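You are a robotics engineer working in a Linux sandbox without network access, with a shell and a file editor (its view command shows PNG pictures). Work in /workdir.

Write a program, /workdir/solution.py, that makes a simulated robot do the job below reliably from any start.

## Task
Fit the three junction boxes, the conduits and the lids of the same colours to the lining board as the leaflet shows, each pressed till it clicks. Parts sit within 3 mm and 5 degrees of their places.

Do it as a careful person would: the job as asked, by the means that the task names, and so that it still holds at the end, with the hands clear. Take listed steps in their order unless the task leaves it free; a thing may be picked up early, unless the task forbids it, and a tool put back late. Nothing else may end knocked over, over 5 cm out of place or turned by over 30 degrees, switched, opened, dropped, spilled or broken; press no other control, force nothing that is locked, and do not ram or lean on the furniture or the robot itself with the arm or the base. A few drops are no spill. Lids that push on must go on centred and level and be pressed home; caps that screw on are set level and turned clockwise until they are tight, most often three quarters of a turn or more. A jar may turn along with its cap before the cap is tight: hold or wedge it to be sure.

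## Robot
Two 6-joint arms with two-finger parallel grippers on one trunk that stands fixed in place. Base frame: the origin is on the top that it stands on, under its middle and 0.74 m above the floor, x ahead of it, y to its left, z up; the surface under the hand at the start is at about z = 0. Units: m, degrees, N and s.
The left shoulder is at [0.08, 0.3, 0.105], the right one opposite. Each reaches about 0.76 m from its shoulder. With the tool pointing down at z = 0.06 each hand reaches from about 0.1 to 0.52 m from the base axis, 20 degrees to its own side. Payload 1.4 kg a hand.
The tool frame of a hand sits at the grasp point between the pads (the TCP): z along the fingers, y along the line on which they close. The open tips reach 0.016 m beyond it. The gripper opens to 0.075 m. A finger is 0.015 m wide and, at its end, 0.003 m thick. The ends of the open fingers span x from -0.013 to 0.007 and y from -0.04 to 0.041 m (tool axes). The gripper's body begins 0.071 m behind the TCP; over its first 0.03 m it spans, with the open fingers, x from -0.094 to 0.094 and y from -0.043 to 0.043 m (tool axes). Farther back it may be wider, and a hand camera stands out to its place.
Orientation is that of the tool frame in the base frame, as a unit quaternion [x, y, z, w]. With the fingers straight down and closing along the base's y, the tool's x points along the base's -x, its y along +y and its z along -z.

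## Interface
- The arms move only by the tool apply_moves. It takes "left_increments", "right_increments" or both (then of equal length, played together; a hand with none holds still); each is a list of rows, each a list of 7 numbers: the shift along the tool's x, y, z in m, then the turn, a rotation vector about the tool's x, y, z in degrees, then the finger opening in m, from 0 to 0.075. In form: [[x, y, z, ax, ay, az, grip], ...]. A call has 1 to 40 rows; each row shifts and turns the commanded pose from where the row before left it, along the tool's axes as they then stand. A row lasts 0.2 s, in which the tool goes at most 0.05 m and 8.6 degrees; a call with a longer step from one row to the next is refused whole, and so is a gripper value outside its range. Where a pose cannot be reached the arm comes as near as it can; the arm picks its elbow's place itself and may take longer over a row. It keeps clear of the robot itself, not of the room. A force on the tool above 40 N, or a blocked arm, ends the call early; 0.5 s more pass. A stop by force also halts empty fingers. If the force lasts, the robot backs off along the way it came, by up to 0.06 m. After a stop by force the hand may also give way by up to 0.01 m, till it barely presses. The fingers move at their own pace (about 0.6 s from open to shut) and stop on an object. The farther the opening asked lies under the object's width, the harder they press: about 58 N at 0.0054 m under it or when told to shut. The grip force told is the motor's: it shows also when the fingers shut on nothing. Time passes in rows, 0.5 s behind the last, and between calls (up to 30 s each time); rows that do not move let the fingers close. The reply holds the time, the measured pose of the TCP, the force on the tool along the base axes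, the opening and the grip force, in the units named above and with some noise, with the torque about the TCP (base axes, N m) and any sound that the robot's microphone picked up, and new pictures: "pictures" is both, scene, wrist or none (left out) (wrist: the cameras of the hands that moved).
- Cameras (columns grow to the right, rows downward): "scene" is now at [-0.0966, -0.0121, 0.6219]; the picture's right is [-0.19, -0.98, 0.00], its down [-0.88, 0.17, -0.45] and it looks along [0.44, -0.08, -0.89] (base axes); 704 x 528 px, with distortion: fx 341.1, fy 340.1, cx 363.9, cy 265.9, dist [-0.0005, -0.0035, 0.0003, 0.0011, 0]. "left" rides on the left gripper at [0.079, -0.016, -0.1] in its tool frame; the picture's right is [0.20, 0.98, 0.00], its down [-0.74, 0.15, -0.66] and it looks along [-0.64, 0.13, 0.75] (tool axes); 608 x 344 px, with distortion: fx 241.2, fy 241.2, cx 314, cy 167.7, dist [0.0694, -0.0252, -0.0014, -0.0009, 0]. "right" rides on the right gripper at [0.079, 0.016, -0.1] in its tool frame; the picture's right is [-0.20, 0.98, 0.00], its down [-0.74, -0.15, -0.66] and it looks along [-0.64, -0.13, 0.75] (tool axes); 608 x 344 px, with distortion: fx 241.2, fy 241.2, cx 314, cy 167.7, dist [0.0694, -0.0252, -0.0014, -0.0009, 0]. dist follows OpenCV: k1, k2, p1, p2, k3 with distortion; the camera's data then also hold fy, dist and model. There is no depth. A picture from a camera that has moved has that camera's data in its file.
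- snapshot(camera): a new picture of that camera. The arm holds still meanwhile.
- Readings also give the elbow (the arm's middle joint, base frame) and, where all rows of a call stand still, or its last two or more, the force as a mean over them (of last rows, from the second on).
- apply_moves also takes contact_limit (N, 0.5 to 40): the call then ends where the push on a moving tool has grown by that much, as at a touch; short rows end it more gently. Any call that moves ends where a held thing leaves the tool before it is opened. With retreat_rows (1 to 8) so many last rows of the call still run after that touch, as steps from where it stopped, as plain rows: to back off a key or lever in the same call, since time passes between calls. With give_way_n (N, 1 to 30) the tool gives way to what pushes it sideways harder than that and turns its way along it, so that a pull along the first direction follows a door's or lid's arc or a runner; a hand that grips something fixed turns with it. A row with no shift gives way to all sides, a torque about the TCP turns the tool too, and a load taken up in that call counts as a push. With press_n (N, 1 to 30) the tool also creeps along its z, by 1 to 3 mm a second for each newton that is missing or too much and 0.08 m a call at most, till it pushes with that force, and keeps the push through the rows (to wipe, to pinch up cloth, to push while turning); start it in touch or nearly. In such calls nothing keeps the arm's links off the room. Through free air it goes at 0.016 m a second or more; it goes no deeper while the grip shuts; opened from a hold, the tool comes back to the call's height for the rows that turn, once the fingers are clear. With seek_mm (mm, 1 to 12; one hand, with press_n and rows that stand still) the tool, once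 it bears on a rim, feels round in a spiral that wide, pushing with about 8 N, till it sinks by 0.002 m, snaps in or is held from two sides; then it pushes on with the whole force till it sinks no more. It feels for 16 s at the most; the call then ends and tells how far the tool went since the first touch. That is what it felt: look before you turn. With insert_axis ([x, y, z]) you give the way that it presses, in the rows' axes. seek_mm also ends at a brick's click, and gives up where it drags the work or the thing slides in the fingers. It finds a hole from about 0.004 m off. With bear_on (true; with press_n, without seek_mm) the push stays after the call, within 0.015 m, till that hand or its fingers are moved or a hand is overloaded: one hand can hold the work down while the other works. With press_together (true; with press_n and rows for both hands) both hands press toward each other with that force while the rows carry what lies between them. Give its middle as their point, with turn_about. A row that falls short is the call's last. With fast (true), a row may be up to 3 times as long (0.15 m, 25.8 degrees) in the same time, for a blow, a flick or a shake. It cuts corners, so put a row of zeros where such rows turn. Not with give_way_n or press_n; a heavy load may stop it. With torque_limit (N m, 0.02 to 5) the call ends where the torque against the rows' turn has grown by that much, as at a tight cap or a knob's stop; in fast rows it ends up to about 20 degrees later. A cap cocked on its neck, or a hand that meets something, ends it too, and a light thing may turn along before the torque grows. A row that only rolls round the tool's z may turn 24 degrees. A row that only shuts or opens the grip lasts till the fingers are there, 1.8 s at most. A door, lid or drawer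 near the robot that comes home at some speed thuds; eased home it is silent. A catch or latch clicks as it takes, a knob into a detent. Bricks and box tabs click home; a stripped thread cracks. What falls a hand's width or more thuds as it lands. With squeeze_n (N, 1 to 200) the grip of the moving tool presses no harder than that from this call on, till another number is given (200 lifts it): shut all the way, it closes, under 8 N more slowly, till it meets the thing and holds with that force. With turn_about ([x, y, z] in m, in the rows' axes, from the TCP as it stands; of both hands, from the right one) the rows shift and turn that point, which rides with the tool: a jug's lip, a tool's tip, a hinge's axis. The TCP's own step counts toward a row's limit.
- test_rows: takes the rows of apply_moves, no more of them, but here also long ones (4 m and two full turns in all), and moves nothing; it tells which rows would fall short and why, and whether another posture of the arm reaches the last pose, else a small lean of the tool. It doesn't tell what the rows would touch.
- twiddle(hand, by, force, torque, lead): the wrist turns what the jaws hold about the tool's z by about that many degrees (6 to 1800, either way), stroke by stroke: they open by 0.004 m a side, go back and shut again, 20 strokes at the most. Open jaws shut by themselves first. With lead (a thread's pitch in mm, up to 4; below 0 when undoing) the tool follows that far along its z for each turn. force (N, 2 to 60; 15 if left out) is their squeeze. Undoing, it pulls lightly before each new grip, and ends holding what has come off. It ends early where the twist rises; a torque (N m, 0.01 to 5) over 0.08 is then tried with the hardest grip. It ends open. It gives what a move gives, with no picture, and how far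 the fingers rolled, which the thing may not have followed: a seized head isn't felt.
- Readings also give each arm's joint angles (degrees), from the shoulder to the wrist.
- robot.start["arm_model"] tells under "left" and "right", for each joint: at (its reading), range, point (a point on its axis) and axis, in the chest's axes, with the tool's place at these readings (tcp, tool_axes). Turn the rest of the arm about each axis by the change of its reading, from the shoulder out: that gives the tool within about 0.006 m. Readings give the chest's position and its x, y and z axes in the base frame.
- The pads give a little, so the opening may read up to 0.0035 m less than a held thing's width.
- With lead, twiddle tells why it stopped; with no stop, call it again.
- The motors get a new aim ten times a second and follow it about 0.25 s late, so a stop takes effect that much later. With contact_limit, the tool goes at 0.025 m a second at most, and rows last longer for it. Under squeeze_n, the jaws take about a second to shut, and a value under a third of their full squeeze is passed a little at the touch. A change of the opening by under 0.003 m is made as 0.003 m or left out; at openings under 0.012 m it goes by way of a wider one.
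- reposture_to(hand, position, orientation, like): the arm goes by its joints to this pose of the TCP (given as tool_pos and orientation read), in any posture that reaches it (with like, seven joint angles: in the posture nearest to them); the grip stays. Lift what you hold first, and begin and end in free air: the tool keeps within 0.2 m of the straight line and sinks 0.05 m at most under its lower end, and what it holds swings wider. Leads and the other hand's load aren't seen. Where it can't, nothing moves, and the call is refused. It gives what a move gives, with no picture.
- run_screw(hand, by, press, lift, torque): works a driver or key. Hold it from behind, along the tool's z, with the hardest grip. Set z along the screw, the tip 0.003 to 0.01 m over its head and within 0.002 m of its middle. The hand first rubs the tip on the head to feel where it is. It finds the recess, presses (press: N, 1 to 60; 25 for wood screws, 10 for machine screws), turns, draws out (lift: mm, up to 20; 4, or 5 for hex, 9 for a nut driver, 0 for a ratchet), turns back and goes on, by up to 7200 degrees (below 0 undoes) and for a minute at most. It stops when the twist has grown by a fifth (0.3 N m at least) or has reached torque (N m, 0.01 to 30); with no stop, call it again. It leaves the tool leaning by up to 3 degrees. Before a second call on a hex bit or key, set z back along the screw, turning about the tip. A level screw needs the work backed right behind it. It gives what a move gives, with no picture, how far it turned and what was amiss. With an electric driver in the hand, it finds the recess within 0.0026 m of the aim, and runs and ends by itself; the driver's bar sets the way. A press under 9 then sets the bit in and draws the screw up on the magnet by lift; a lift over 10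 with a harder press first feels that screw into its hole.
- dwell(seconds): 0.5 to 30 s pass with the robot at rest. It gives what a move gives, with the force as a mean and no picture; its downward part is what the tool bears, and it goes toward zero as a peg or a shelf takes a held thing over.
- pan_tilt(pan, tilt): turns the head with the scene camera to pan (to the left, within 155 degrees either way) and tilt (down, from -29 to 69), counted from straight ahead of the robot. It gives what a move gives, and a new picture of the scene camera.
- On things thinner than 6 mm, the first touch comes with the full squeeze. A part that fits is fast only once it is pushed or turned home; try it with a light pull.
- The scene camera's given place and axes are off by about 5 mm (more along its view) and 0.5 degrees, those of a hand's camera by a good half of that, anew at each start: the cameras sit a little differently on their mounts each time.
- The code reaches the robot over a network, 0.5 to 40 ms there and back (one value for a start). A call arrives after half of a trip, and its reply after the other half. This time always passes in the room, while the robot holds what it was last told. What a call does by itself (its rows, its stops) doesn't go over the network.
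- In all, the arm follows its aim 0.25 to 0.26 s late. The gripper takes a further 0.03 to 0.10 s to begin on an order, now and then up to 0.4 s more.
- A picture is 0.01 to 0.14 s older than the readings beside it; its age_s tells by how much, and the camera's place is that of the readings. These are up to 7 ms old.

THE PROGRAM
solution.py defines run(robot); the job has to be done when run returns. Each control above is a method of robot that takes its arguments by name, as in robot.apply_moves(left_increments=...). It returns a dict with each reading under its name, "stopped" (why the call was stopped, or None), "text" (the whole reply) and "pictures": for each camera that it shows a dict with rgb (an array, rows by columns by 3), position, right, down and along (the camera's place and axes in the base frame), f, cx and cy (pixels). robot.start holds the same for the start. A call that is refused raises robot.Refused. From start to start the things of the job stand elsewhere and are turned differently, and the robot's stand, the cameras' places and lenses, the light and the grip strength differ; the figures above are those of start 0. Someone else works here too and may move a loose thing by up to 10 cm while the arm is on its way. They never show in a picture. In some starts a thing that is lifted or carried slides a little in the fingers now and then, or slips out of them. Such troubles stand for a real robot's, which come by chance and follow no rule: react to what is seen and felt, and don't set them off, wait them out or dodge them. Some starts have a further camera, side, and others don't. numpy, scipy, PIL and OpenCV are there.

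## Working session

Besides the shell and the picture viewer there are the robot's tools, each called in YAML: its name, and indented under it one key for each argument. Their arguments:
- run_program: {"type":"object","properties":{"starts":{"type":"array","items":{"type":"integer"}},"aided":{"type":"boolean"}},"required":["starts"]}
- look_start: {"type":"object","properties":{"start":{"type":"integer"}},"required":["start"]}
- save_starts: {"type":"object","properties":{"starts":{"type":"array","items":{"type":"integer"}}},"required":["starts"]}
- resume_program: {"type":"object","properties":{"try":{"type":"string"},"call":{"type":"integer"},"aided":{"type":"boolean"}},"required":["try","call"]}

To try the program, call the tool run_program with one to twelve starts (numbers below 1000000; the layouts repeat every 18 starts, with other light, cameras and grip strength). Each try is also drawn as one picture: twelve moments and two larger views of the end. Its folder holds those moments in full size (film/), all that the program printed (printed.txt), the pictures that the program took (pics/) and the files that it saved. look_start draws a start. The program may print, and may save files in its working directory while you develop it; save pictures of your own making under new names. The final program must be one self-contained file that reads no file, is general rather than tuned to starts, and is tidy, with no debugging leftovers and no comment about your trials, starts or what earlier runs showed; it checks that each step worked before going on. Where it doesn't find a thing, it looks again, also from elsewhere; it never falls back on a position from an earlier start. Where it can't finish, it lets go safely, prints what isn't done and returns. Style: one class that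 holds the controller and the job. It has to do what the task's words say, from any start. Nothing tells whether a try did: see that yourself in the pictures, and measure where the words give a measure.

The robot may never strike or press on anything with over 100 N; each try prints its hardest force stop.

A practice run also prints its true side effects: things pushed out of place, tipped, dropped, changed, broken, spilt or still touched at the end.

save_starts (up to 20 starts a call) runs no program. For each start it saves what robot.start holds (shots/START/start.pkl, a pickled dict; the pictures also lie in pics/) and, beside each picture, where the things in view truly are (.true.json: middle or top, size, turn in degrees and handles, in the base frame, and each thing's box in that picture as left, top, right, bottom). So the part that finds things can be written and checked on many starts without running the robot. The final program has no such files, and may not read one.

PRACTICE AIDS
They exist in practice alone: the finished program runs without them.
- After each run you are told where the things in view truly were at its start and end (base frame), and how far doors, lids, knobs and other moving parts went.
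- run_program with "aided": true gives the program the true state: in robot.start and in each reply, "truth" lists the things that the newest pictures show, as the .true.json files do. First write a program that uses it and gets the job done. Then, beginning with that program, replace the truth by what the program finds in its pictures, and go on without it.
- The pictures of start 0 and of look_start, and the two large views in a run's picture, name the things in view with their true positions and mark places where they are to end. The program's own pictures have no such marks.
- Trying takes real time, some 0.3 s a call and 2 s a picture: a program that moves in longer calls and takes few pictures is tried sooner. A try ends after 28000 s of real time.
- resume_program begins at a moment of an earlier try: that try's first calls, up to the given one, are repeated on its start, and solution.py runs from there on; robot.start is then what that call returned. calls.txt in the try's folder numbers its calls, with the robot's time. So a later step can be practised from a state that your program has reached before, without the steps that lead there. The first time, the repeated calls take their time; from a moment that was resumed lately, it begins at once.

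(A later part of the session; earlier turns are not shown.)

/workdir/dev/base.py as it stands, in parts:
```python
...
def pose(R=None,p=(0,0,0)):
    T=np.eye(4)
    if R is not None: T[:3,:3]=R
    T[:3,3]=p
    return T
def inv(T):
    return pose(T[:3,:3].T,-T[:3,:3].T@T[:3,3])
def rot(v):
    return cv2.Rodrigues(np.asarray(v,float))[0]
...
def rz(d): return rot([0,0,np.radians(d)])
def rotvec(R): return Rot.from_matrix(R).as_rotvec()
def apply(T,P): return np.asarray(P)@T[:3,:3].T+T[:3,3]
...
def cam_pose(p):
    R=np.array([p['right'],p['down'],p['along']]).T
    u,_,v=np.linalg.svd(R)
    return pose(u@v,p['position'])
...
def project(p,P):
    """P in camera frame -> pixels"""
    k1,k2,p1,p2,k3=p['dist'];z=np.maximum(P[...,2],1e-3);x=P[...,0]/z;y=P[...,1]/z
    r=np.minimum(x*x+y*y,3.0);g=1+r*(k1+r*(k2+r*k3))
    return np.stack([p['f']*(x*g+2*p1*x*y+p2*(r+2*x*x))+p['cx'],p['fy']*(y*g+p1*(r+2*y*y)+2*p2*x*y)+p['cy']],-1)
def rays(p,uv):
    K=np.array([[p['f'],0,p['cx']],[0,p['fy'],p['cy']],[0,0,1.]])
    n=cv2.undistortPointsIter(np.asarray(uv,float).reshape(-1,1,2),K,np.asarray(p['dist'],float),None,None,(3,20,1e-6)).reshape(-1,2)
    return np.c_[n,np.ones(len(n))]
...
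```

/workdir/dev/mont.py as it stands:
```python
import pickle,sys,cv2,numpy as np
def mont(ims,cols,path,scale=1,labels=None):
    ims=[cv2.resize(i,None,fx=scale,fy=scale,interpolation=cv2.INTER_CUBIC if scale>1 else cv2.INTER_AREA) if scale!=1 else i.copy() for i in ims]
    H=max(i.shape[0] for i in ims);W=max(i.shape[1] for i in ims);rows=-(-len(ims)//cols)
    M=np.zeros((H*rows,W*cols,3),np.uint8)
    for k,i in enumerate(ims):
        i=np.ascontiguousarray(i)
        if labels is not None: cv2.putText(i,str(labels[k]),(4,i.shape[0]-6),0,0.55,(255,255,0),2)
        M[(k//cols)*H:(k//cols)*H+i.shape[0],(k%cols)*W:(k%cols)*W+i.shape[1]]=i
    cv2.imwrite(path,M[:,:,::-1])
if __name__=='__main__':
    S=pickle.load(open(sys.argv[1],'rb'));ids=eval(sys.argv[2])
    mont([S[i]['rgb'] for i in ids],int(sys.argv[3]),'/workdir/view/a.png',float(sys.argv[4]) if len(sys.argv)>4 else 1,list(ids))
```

View /workdir/view/a.png

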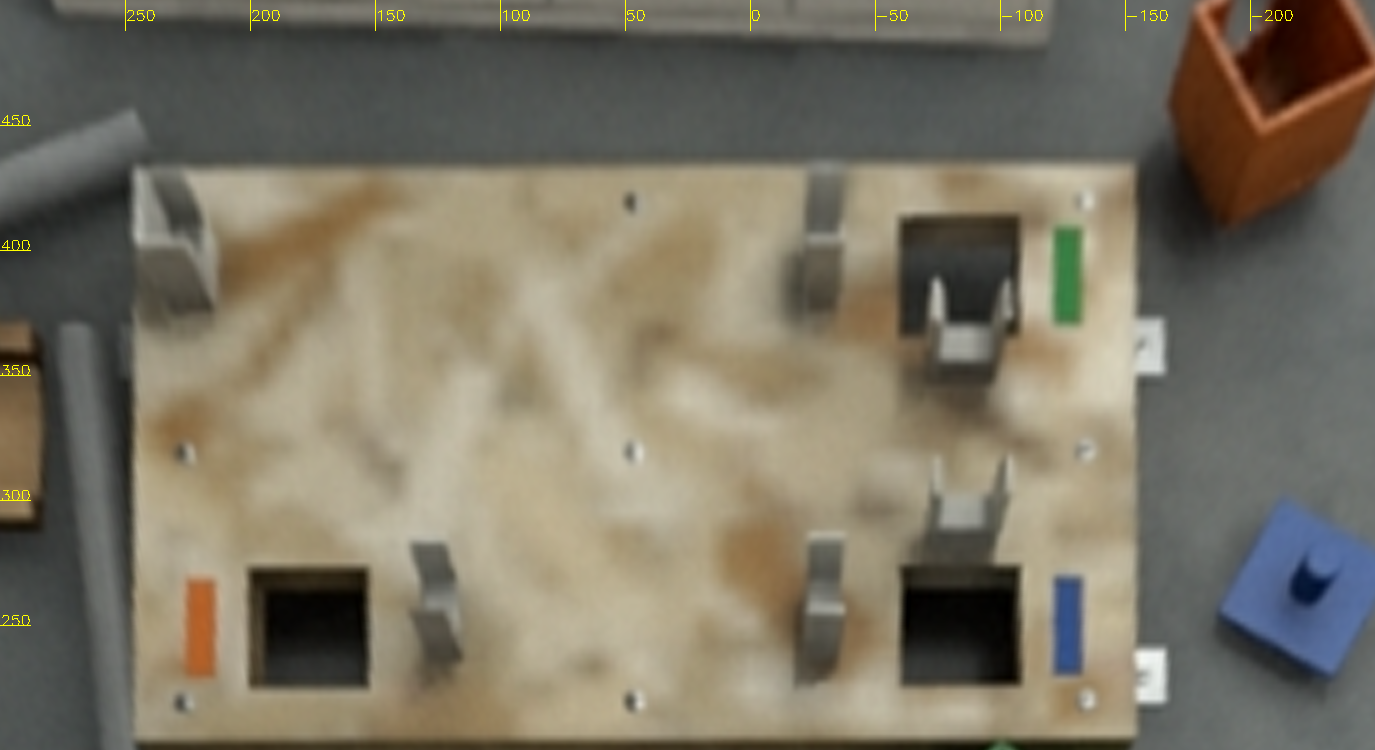

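```bash
cd /workdir/dev && cat > vis.py <<'EOF'
from base import *
from scipy.spatial import ConvexHull
ORANGE,BLUE,GREEN,WOOD,CLIP,PIPE,DARK,OTHER=range(8)
def block(x0,x1,y0,y1,z0,z1):
    return np.array([(x,y,z) for x in(x0,x1) for y in(y0,y1) for z in(z0,z1)],float)
def prism(r,z0,z1,n=24):
    a=np.arange(n)*2*np.pi/n
    return np.array([(r*np.cos(t),r*np.sin(t),z) for t in a for z in(z0,z1)])
def build(solids,step=2.5):
    """solids: (corner points in mm, material)"""
    planes,first,owner,mats,V,samples=[],[],[],[],[],[]
    for k,(pts,mat) in enumerate(solids):
        hull=ConvexHull(pts);eq=hull.equations;base=len(V);V+=list(pts)
        uniq=eq[np.unique(eq.round(4)+0.0,axis=0,return_index=True)[1]]
        first.append(len(planes));planes+=list(uniq);owner+=[k]*len(uniq);mats.append(mat)
        for i,tri in enumerate(hull.simplices):
            for m,j in enumerate(hull.neighbors[i]):
                if j>i and eq[i,:3]@eq[j,:3]<0.9999:
                    a,b=np.delete(tri,m);n=max(1,round(np.linalg.norm(pts[a]-pts[b])/step))
                    samples+=[(base+a,base+b,(s+0.5)/n,k,*eq[i,:3],*eq[j,:3]) for s in range(n)]
    S=np.array(samples);V=np.array(V)/1000;planes=np.array(planes)*[1,1,1,0.001]
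    a,b=V[S[:,0].astype(int)],V[S[:,1].astype(int)]
    return dict(planes=planes,first=np.array(first),owner=np.array(owner),mat=np.array(mats),V=V,ia=S[:,0].astype(int),ib=S[:,1].astype(int),f=S[:,2],
        P=a+(b-a)*S[:,2:3],tan=(b-a)/np.linalg.norm(b-a,axis=1)[:,None],solid=S[:,3].astype(int),n1=S[:,4:7],n2=S[:,7:10])
def cast(world,D):
    """world: (model, pose in camera frame); D rays with z=1 -> depth, material, normal, index"""
    N=len(D);depth=np.full(N,9.0);mat=np.full(N,OTHER);normal=np.zeros((N,3));who=np.full(N,-1)
    for k,(m,T) in enumerate(world):
        n=m['planes'][:,:3]@T[:3,:3].T;d=m['planes'][:,3]-n@T[:3,3]
        den=(D@n.T).astype(np.float32);den[den==0]=1e-9;t=(-d).astype(np.float32)/den
        tin=np.where(den<0,t,np.float32(-9));enter=np.maximum.reduceat(tin,m['first'],axis=1)
        leave=np.minimum.reduceat(np.where(den>0,t,np.float32(9)),m['first'],axis=1)
        enter[(enter>=leave)|(enter<0.005)]=9
        s=enter.argmin(1);z=enter[np.arange(N),s];hit=np.flatnonzero(z<depth)
        face=np.where(m['owner']==s[hit,None],tin[hit],-9).argmax(1)
        depth[hit]=z[hit];mat[hit]=m['mat'][s[hit]];normal[hit]=n[face];who[hit]=k
    return depth,mat,normal,who
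def step_fn(x,a,b): return np.clip((x-a)/(b-a),0,1)
def prepare(p):
    if 'maps' in p: return p
    rgb=p['rgb'].astype(np.float32);sm=cv2.GaussianBlur(rgb,(0,0),0.8)
    L=np.log(sm+8);u=L[...,0]-L[...,1];v=L[...,2]-L[...,1]
    grey=(np.hypot(u,v)<0.25)&(sm[...,1]>25)&(sm[...,1]<235)
    for r in (0.15,0.08,0.06):
        u0,v0=np.median(u[grey]),np.median(v[grey]);grey=(np.hypot(u-u0,v-v0)<r)&(sm[...,1]>25)
    u=u-u0;v=v-v0
    maps=np.zeros(u.shape+(8,),np.float32)
    maps[...,ORANGE]=step_fn(u,0.28,0.45)*step_fn(u-v,0.5,0.8)
    maps[...,BLUE]=step_fn(v-u,0.2,0.45)*step_fn(v,0.08,0.2)
    maps[...,GREEN]=step_fn(-u,0.12,0.35)*step_fn(-v,0.05,0.2)
    maps[...,WOOD]=step_fn(u-v,0.08,0.25)*step_fn(u,-0.1,0)*(1-maps[...,ORANGE])
    p.update(maps=maps,log=np.log(cv2.GaussianBlur(rgb,(0,0),0.6)+20),u=u,v=v,wb=(u0,v0))
    return p
def sample(img,uv):
    uv=uv.astype(np.float32)
    return cv2.remap(img,uv[...,0],uv[...,1],cv2.INTER_LINEAR,borderMode=cv2.BORDER_REPLICATE)
def visible_edges(p,world,k=0,most=900):
    m,T=world[k];P=apply(T,m['P']);eye=inv(T)[:3,3]-m['P']
    f1,f2=(eye*m['n1']).sum(1)>0,(eye*m['n2']).sum(1)>0
    smooth=(m['n1']*m['n2']).sum(1)>0.9
    uv=project(p,P);H,W=p['rgb'].shape[:2]
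    i=np.flatnonzero(np.where(smooth,f1!=f2,f1|f2)&(P[:,2]>0.02)&(uv>3).all(1)&(uv<(W-4,H-4)).all(1)&(np.hypot(P[:,0],P[:,1])<1.7*P[:,2]))
    if len(i)==0: return None
    if len(i)>2*most: i=i[np.linspace(0,len(i)-1,2*most).astype(int)]
    t=project(p,P[i]+1e-4*m['tan'][i]@T[:3,:3].T)-uv[i];t/=np.linalg.norm(t,axis=1)[:,None]+1e-12;n=t@[[0,1],[-1,0]]
    off=np.array([-1.6,-0.05,0.05,1.6])
    z,mat,nor,who=(a.reshape(len(i),4,*a.shape[1:]) for a in cast(world,rays(p,(uv[i,None]+off[:,None]*n[:,None]).reshape(-1,2))))
    dz=z-P[i,2:3]
    seen=(dz[:,1:3].min(1)>-0.0015)&(dz[:,1:3].min(1)<0.002)&((who[:,1]==k)|(who[:,2]==k))
    differ=(mat[:,1]!=mat[:,2])|((nor[:,1]*nor[:,2]).sum(1)<0.8)|(np.abs(dz[:,1]-dz[:,2])>0.004)
    clean=(mat[:,0]==mat[:,1])&(mat[:,2]==mat[:,3])
    lone=clean&((nor[:,0]*nor[:,1]).sum(1)>0.8)|(mat[:,0]==OTHER)
    keep=seen&differ&clean
    return dict(i=i[keep],uv=uv[i][keep],n=n[keep],t=t[keep],a=mat[keep,0],b=mat[keep,3])
def match(p,e,reach):
    """offset along the normal of the picture's edge for each sample, and its weight"""
    s=np.arange(-reach-2,reach+2.01,0.5)
    uv=e['uv'][:,None]+s[:,None]*e['n'][:,None]
    prof=sum(sample(p['log'],uv+j*e['t'][:,None]) for j in(-1.5,0,1.5))/3
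    g=np.linalg.norm(prof[:,5:-3]-prof[:,3:-5],axis=2)
    cls=np.concatenate([sample(np.ascontiguousarray(p['maps'][...,:4]),uv),np.zeros(uv.shape[:2]+(4,))],2);r=np.arange(len(uv))
    A,B=cls[r,:,e['a']],cls[r,:,e['b']]
    same=(e['a']==e['b'])|(np.minimum(e['a'],e['b'])>WOOD)
    drop=(A-B)[:,:-8]-(A-B)[:,8:]
    gate=np.where(same[:,None],np.where(e['a'][:,None]<=WOOD,0.5*np.minimum(A[:,:-8],A[:,8:]),0.5),np.clip(drop*1.5,0,1))
    s=s[4:-4];peak=np.zeros_like(g,bool);peak[:,1:-1]=(g[:,1:-1]>=g[:,:-2])&(g[:,1:-1]>g[:,2:])
    q=g/(g+0.08)*gate*peak*np.exp(-0.5*(s/reach)**2)*step_fn(g,0.015,0.04)
    j=np.clip(q.argmax(1),1,len(s)-2);a,b,c=g[r,j-1],g[r,j],g[r,j+1]
    d=s[j]+0.25*np.clip((a-c)/np.minimum(a-2*b+c,-1e-6),-1,1)
    return d,q[r,j]
def twist(x,T):
    """turn about the object's origin and shift, both in its own axes"""
    return T@pose(rot(x[3:]),x[:3])
def jac(p,T,P,n):
    Q=apply(T,P);u=project(p,Q)
    G=np.stack([((project(p,Q+1e-5*T[:3,a])-u)*n).sum(1)/1e-5 for a in range(3)],1)
    return np.c_[G,np.cross(P,G)],u
def track(p,world,sigma,reaches=(12,7,4,2.5,2),pivot=None):
    prepare(p);m,T0=world[0];T=T0;info=None
    L=np.diag(1/np.array(sigma,float))
    if pivot is not None:
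        A=np.eye(6);A[:3,3:]=np.cross(np.eye(3),pivot).T;L=L@A
    for reach in reaches:
        e=visible_edges(p,[(m,T)]+world[1:])
        if e is None or len(e['i'])<10: return T0,None
        d,w=match(p,e,reach);goal=e['uv']+d[:,None]*e['n'];P=m['P'][e['i']]
        for scale in (reach/2,reach/3.5,max(reach/6,0.5)):
            J,u=jac(p,T,P,e['n']);r=((goal-u)*e['n']).sum(1)
            W=w/(1+(r/scale)**2)**2/(3*scale)**2
            D=inv(T0)@T;x=np.r_[D[:3,3],rotvec(D[:3,:3])]
            Hs=J.T@(J*W[:,None])+L.T@L
            T=twist(np.linalg.solve(Hs,J.T@(W*r)-L.T@L@x),T)
        J,u=jac(p,T,P,e['n']);r=((goal-u)*e['n']).sum(1)
        info=dict(e=e,goal=goal,w=w,r=r,H=Hs,fit=float(np.mean((np.abs(r)<1)&(w>0.1))),n=len(r))
    return T,info
def draw(p,world,k=0,scale=2,info=None,im=None,col=(255,0,255)):
    if im is None: im=cv2.resize(p['rgb'],None,fx=scale,fy=scale,interpolation=cv2.INTER_CUBIC)
    e=visible_edges(p,world,k,most=5000)
    if e is not None:
        for u in e['uv']:
            x,y=np.round((u+0.5)*scale-0.5).astype(int);im[y:y+2,x:x+2]=col
    return im
EOF
cat > mod.py <<'EOF'
from vis import *
BP=dict(hx=115,hy=200,t=15,ox=70,oy=130,hole=24,ly=174,lw=6,ll=20,cy=76,cx=26,ce=175,cw=14.5,ci=10.5,ct=7,ch=38,cf=11,cs=31,cl=13.5,ew=184,eh=30,z=35)
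def board_solids(b):
    from types import SimpleNamespace as NS
    b=NS(**b);S=[]
    ox,oy,h=b.ox,b.oy,b.hole
    for x0,x1,y0,y1 in ((-b.hx,-ox-h,-b.hy,b.hy),(ox+h,b.hx,-b.hy,b.hy),(-ox+h,ox-h,-b.hy,b.hy),(-ox-h,-ox+h,-b.hy,-oy-h),(-ox-h,-ox+h,-oy+h,oy-h),(-ox-h,-ox+h,oy+h,b.hy),(ox-h,ox+h,-b.hy,-oy-h),(ox-h,ox+h,-oy+h,b.hy)):
        S.append((block(x0,x1,y0,y1,-b.t,0),WOOD))
    for c,x,y in ((ORANGE,-ox,b.ly),(BLUE,-ox,-b.ly),(GREEN,ox,-b.ly)):
        S.append((block(x-b.ll,x+b.ll,y-b.lw,y+b.lw,0,0.3),c))
    for x,y,a in ((-ox,b.cy,0),(-ox,-b.cy,0),(ox,-b.cy,0),(ox,b.ce,0),(-b.cx,-oy,90),(b.cx,-oy,90)):
        parts=[block(-b.ci,b.ci,-b.ct,b.ct,0,b.cf)]
        for s in(-1,1): parts.append(np.array([(s*u,v,z) for u,z in((b.ci,0),(b.cw,0),(b.cw,b.ch),(b.cl,b.ch),(b.ci,b.cs)) for v in(-b.ct,b.ct)]))
        S+=[(q@rz(a).T+(x,y,0),CLIP) for q in parts]
    S.append((block(ox-b.cw,ox+b.cw,b.ce+b.ct,b.ew+2,0,b.eh),CLIP))
    return S
def finger_solids(gap):
    S=[]
    for s in(-1,1):
        pts=np.array([(-9,0,17),(5,0,17),(-9,4,17),(5,4,17),(9,-1,0),(5,-1,-62),(-75,-1,-62),(8,32,-50),(-60,32,-62)],float)
        pts[:,1]=s*(pts[:,1]+gap*500);S.append((pts,DARK))
    S.append((block(-94,0,-70,70,-130,-58),DARK))
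    return S
EOF
cat > t2.py <<'EOF'
from mod import *
from mont import mont
S=pickle.load(open('../runs/004_start16/shots.pkl','rb'))
B=build(board_solids(BP),3);F=build(finger_solids(0.075))
TB=pose(None,(0.319,0.046,0.035));ims=[];out={}
for i,p in enumerate(S):
    C=cam_pose(p);w=[(B,inv(C)@TB)];h=p['cam']
    if h!='scene':
        tool=pose(Rot.from_quat(p['read'][h+'_orientation']).as_matrix(),p['read'][h+'_tool_pos']);w.append((F,inv(C)@tool))
    T,info=track(p,w,[0.02]*3+[0.08]*3,(30,25,20,14,10,7,4,2.5,2,2))
    if info is None: continue
    D=inv(C)@TB@inv(T);w[0]=(B,T);out[i]=T
    print(i,h,info['n'],round(info['fit'],2),(D[:3,3]*1000).round(1),np.degrees(rotvec(D[:3,:3])).round(1))
    if i in(2,4,9,11,25,28):
        im=draw(p,w,scale=1.5);ims.append(draw(p,w,1,1.5,im=im,col=(0,255,255)))
mont(ims,2,'../view/a.png');pickle.dump(out,open('bp.pkl','wb'))
EOF
time python3 t2.py
```

```text
0 scene 732 0.74 [2.1 2.1 2.2] [ 0.2 -0.2  0.2]
1 right 477 0.17 [-15.4  -0.1  -3. ] [ 0.4 -1.6  0.9]
2 right 459 0.28 [-3.  19.4  4.1] [ 3.4  2.3 -1.6]
3 right 572 0.23 [-4.8 -2.8 -8.5] [-0.6  0.8  2.6]
4 right 628 0.32 [-2.5  7.5 -0.4] [ 1.6  2.6 -0.4]
5 right 552 0.35 [2.2 3.8 3. ] [2.5 1.9 1.7]
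6 right 218 0.07 [-7.5 -1.8  1.7] [ 0.2 -0.5  0.6]
7 right 365 0.69 [-2.9  6.2 -1.9] [ 1.3 -2.8 -3.9]
8 right 608 0.25 [ 1.6  4.9 -8.4] [ 0.8  1.5 -2.1]
9 right 555 0.56 [-13.9   5.5  -2.9] [ 2.  -0.3 -3.2]
10 right 530 0.34 [ 13.6 -13.7  -2.3] [ 1.  -3.1 -3. ]
11 right 480 0.22 [-7.3 -5.2  3.8] [-0.8  3.3 -2.5]
12 right 503 0.41 [-7.3 -0.5 -5.1] [0.9 2.  2.5]
13 right 377 0.41 [ 8.6 -8.9 -7. ] [ 1.5  1.  -0.6]
14 right 476 0.22 [-2.7  5.2  3.8] [1.  0.8 0. ]
15 right 430 0.29 [-10.2  12.4   7.6] [ 4.5  1.3 -1.6]
16 right 295 0.46 [ -4.4 -10.6   1.4] [ 1.  -0.1 -0.3]
17 right 488 0.34 [-5.2  2.9  1. ] [-0.8  1.9  0.4]
18 right 291 0.45 [  4.1 -11.    9.5] [ 1.2 -0.1  1.1]
19 right 313 0.29 [ 4.7 -6.7 14.2] [0.4 1.8 0.4]
21 right 442 0.19 [-4.4  7.1  6. ] [-0.3 -0.8 -2.5]
23 right 13 0.85 [-1.3  3.   0.9] [-1.2 -0.2 -1.1]
24 left 319 0.44 [  0.  -13.3  -3.8] [ 0.7  1.9 -2.2]
25 left 217 0.66 [-7.1 -8.6  2.1] [ 1.1  0.5 -3.8]
26 left 465 0.26 [-19.1   5.6  -4.5] [0.7 2.4 0.6]
27 left 506 0.5 [-18.   -7.3   2. ] [-0.   1.3 -3.7]
28 left 503 0.27 [-18.6   1.5   0.6] [ 1.   2.1 -0.5]
29 left 446 0.66 [-5.8 -0.3  1.2] [ 2.5  2.9 -1.8]
30 left 615 0.31 [ 6.5 -8.6 -3.7] [ 1.4  1.1 -2.2]
31 left 187 0.59 [ 2.8 -6.1  1. ] [ 1.8  1.4 -0.9]
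32 left 158 0.33 [-4.4  0.3 -2.2] [ 0.7 -0.   0.9]
33 left 177 0.5 [-1.2 -8.6  3.5] [ 2.6  1.7 -2.3]
34 left 595 0.67 [-2.9  1.7  3.2] [ 2.2  3.7 -2.1]
35 left 527 0.72 [-9.  -6.1 10.6] [ 0.1 -0.7 -3.1]
36 left 327 0.27 [-2.7 -4.6  2.9] [ 1.2  0.6 -1.1]
37 left 378 0.37 [ -6.4  -2.3 -14.7] [ 1.9  0.4 -1.3]
38 left 248 0.35 [-3.2  7.2  2.9] [ 1.8  0.7 -0.5]
39 left 254 0.32 [-2.9  5.6  3.5] [ 1.3  0.5 -0.5]
real	0m10.862s
user	0m20.115s
sys	0m0.774s
```

View /workdir/view/a.png

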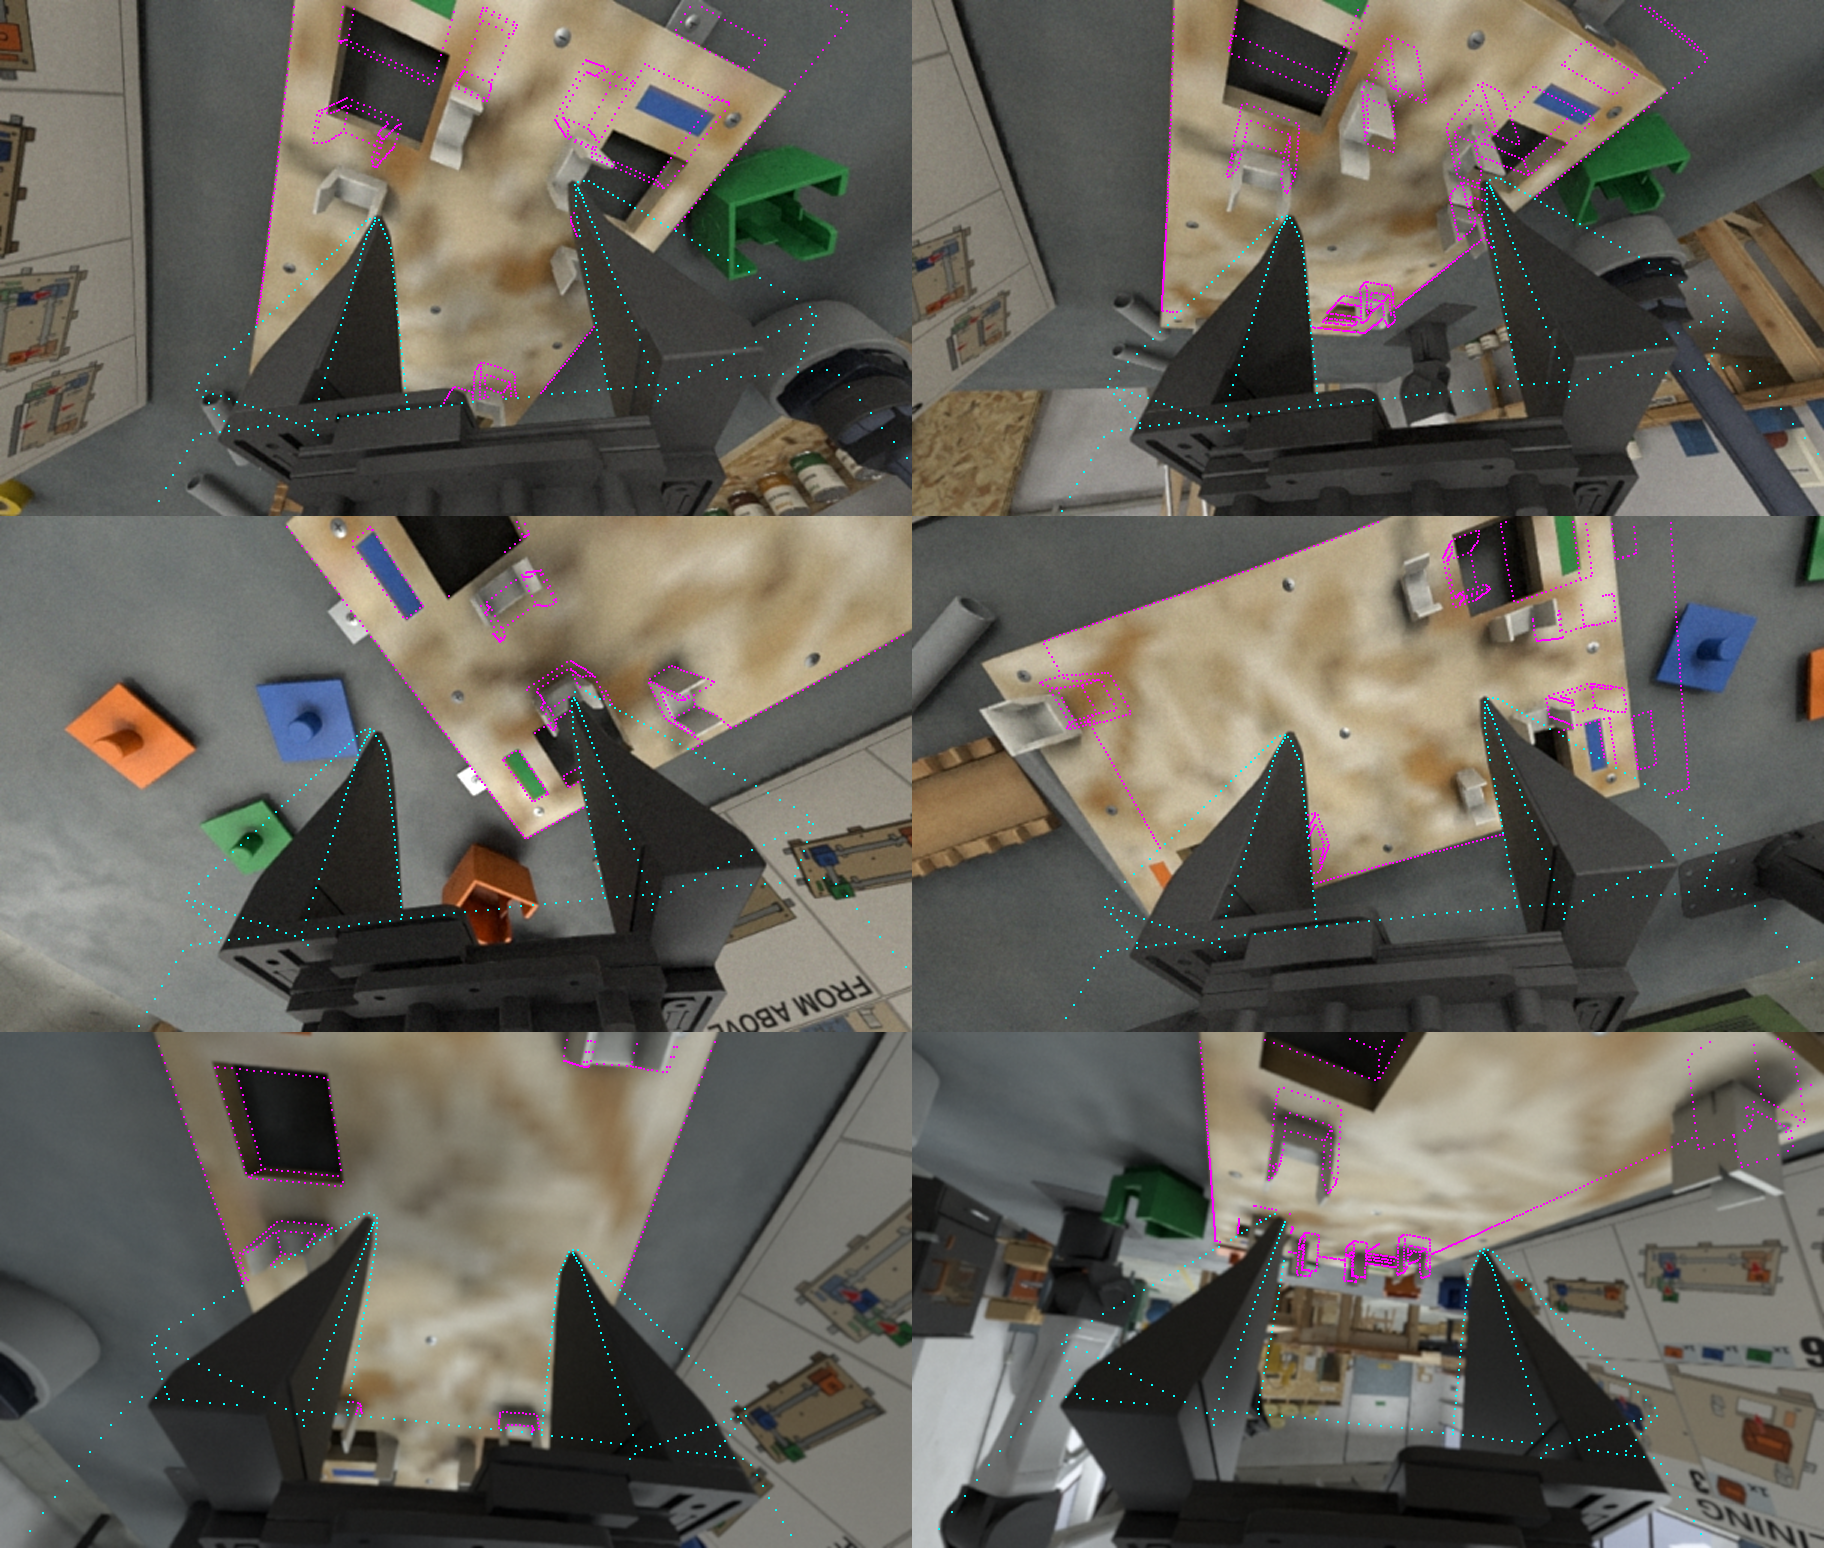

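```bash
cd /workdir/dev && python3 - <<'EOF'
s=open('vis.py').read()
s=s.replace('''def track(p,world,sigma,reaches=(12,7,4,2.5,2),pivot=None):
    prepare(p);m,T0=world[0];T=T0;info=None
    L=np.diag(1/np.array(sigma,float))
    if pivot is not None:
        A=np.eye(6);A[:3,3:]=np.cross(np.eye(3),pivot).T;L=L@A
''','''def spread(F,mm,deg):
    """covariance of an object's twist when frame F (given in the object) is unsure by mm and deg"""
    A=np.zeros((6,6));A[:3,:3]=A[3:,3:]=F[:3,:3];A[:3,3:]=np.cross(F[:3,3],F[:3,:3].T).T
    s=np.r_[np.ones(3)*mm/1000,np.radians(np.ones(3)*deg)]
    return A@np.diag(s**2)@A.T
def search(p,world,cov,widths=(10,7,5,3),count=1500):
    prepare(p);m,T0=world[0];rng=np.random.default_rng(0);X=rng.multivariate_normal(np.zeros(6),cov,3*count);X[0]=0
    prec=np.linalg.inv(cov);best=X[0];H,W=p['u'].shape
    free=np.ones((H,W),np.float32)
    if len(world)>1:
        g=np.mgrid[0:W:4,0:H:4].T;z=cast(world[1:],rays(p,g.reshape(-1,2)+1.5))[1].reshape(g.shape[:2])
        free=cv2.resize((z!=DARK).astype(np.float32),(W,H))
    for k,wd in enumerate(widths):
        e=visible_edges(p,[(m,twist(best,T0))]+world[1:2]*(k>0))
        if e is None: break
        ok=np.flatnonzero((e['a']!=e['b'])&(np.minimum(e['a'],e['b'])<=WOOD))
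        if len(ok)<10: break
        lo=np.minimum(e['a'],e['b'])[ok];pr=np.where(lo<WOOD,3.0,1.0)
        ok=rng.choice(ok,min(len(ok),250),replace=False,p=pr/pr.sum());lo=np.minimum(e['a'],e['b'])[ok]
        n=e['n'][ok]*np.where(e['a'][ok]==lo,1,-1)[:,None]
        maps=cv2.GaussianBlur(np.ascontiguousarray(p['maps'][...,:4]),(0,0),wd*0.6)
        R=T0[:3,:3]@Rot.from_rotvec(X[:,3:]).as_matrix()
        uv=project(p,(m['P'][e['i'][ok]]@R.transpose(0,2,1)+(X[:,:3]@T0[:3,:3].T+T0[:3,3])[:,None]).astype(np.float32))
        j=np.arange(len(ok));inside=sample(maps,uv-wd*0.7*n)[:,j,lo];outside=sample(maps,uv+wd*0.7*n)[:,j,lo]
        vis=(uv>0).all(2)&(uv<(W,H)).all(2)
        score=((inside-outside)*vis*sample(free,uv)).mean(1)-0.002*((X@prec)*X).sum(1)
        top=X[np.argsort(-score)[:count//30]];best=top[0]
        X=top[rng.integers(len(top),size=count)]+rng.multivariate_normal(np.zeros(6),np.cov(top.T)*0.3+cov*0.002,count);X[0]=best
    return twist(best,T0)
def track(p,world,cov,reaches=(6,4,2.5,2),start=None):
    prepare(p);m,T0=world[0];T=T0 if start is None else start;info=None
    L=np.linalg.cholesky(np.linalg.inv(cov)).T
''')
open('vis.py','w').write(s)
s=open('t2.py').read()
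s=s.replace("T,info=track(p,w,[0.02]*3+[0.08]*3,(30,25,20,14,10,7,4,2.5,2,2))","cov=spread(inv(TB)@C,8,3);T,info=track(p,w,cov,(8,6,4,2.5,2,2),search(p,w,cov))")
s=s.replace("print(i,h,info['n'],round(info['fit'],2),(D[:3,3]*1000).round(1),np.degrees(rotvec(D[:3,:3])).round(1))","print(i,h[0],info['n'],round(info['fit'],2),(D[:3,3]*1000).round(),np.degrees(rotvec(D[:3,:3])).round(1),end=' | ')")
open('t2.py','w').write(s)
EOF
time python3 t2.py
```

```text
0 s 732 0.75 [1. 1. 2.] [ 0.1 -0.   0.2] | 1 r 483 0.63 [-14.   3.  -6.] [ 3.3 -1.9 -4.6] | 2 r 411 0.51 [ -3.  -7. -12.] [3.5 4.1 0.1] | 3 r 556 0.58 [-11. -10. -19.] [4.1 3.7 0.3] | 4 r 617 0.56 [ -1.  -8. -15.] [0.8 3.5 1.1] | 5 r 545 0.59 [ -6.  -7. -17.] [1.4 2.7 2.6] | 6 r 303 0.66 [-11.  -2.  -8.] [ 2.8 -1.8 -4.4] | 7 r 365 0.69 [-3.  6. -2.] [ 1.2 -2.8 -3.9] | 8 r 558 0.62 [-10. -10. -20.] [3.7 2.5 1.2] | 9 r 543 0.62 [-13.   6.  -4.] [ 2.1 -0.6 -3.2] | 10 r 592 0.71 [-14.  10.  -4.] [ 1.9 -2.3 -3.1] | 11 r 490 0.69 [ -0. -15.   2.] [-0.8  6.8 -0.3] | 12 r 466 0.33 [ 3. -9. -7.] [ 0.9 -0.2  1.6] | 13 r 390 0.48 [  6. -13.  -9.] [-0.2  2.5  2. ] | 14 r 473 0.3 [ -1.  -8. -10.] [ 6.3 -0.   1.4] | 15 r 484 0.41 [-12. -10.  -8.] [ 5.5  0.1 -2.2] | 16 r 281 0.65 [ 11.  -8. -10.] [2.9 3.3 0.8] | 17 r 498 0.3 [-1.  1.  4.] [-2.   0.6  1.2] | 18 r 308 0.23 [-4.  3.  2.] [-1.8 -2.2  0.9] | 19 r 335 0.34 [ 4. -3.  2.] [ 1.3  0.5 -1.7] | 21 r 474 0.57 [-9.  5.  4.] [-0.6 -2.8 -3.5] | 23 r 14 0.5 [ 0.  0. -0.] [-0.4  0.1 -0.1] | 24 l 315 0.4 [ 1. -3.  1.] [ 3.1  1.9 -2. ] | 25 l 214 0.64 [-6. -8.  2.] [ 1.5  0.3 -3.8] | 26 l 454 0.39 [-10.  -2.  -1.] [ 2.8  0.4 -2.6] | 27 l 531 0.32 [-4.  1.  1.] [ 0.9 -0.8 -1.7] | 28 l 514 0.27 [-7. -6. -4.] [ 1.8  0.8 -3.9] | 29 l 446 0.65 [-5. -1.  1.] [ 2.4  2.8 -1.8] | 30 l 620 0.41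 [ 1. -3. -2.] [ 3.4  2.2 -0.9] | 31 l 190 0.27 [-2. -3.  1.] [ 1.2 -0.2 -1.8] | 32 l 160 0.43 [-4.  0. -0.] [ 1.3 -1.5 -0.2] | 33 l 179 0.35 [ 1. -5. -2.] [ 2.2  0.2 -1.6] | 34 l 585 0.65 [-1.  0.  3.] [ 1.9  3.4 -2.1] | 35 l 528 0.72 [-9. -6. 11.] [ 0.1 -0.8 -3.1] | 36 l 392 0.12 [-6. -0. -3.] [ 0.4 -2.7 -2.9] | 37 l 481 0.18 [-5.  2. -4.] [-0.4 -0.9 -3.9] | 38 l 252 0.31 [-1. -0.  2.] [ 0.5  0.6 -0.8] | 39 l 233 0.28 [-7. -1. -0.] [ 3.8  0.4 -4.2] | 
real	0m19.398s
user	0m34.781s
sys	0m0.956s
```

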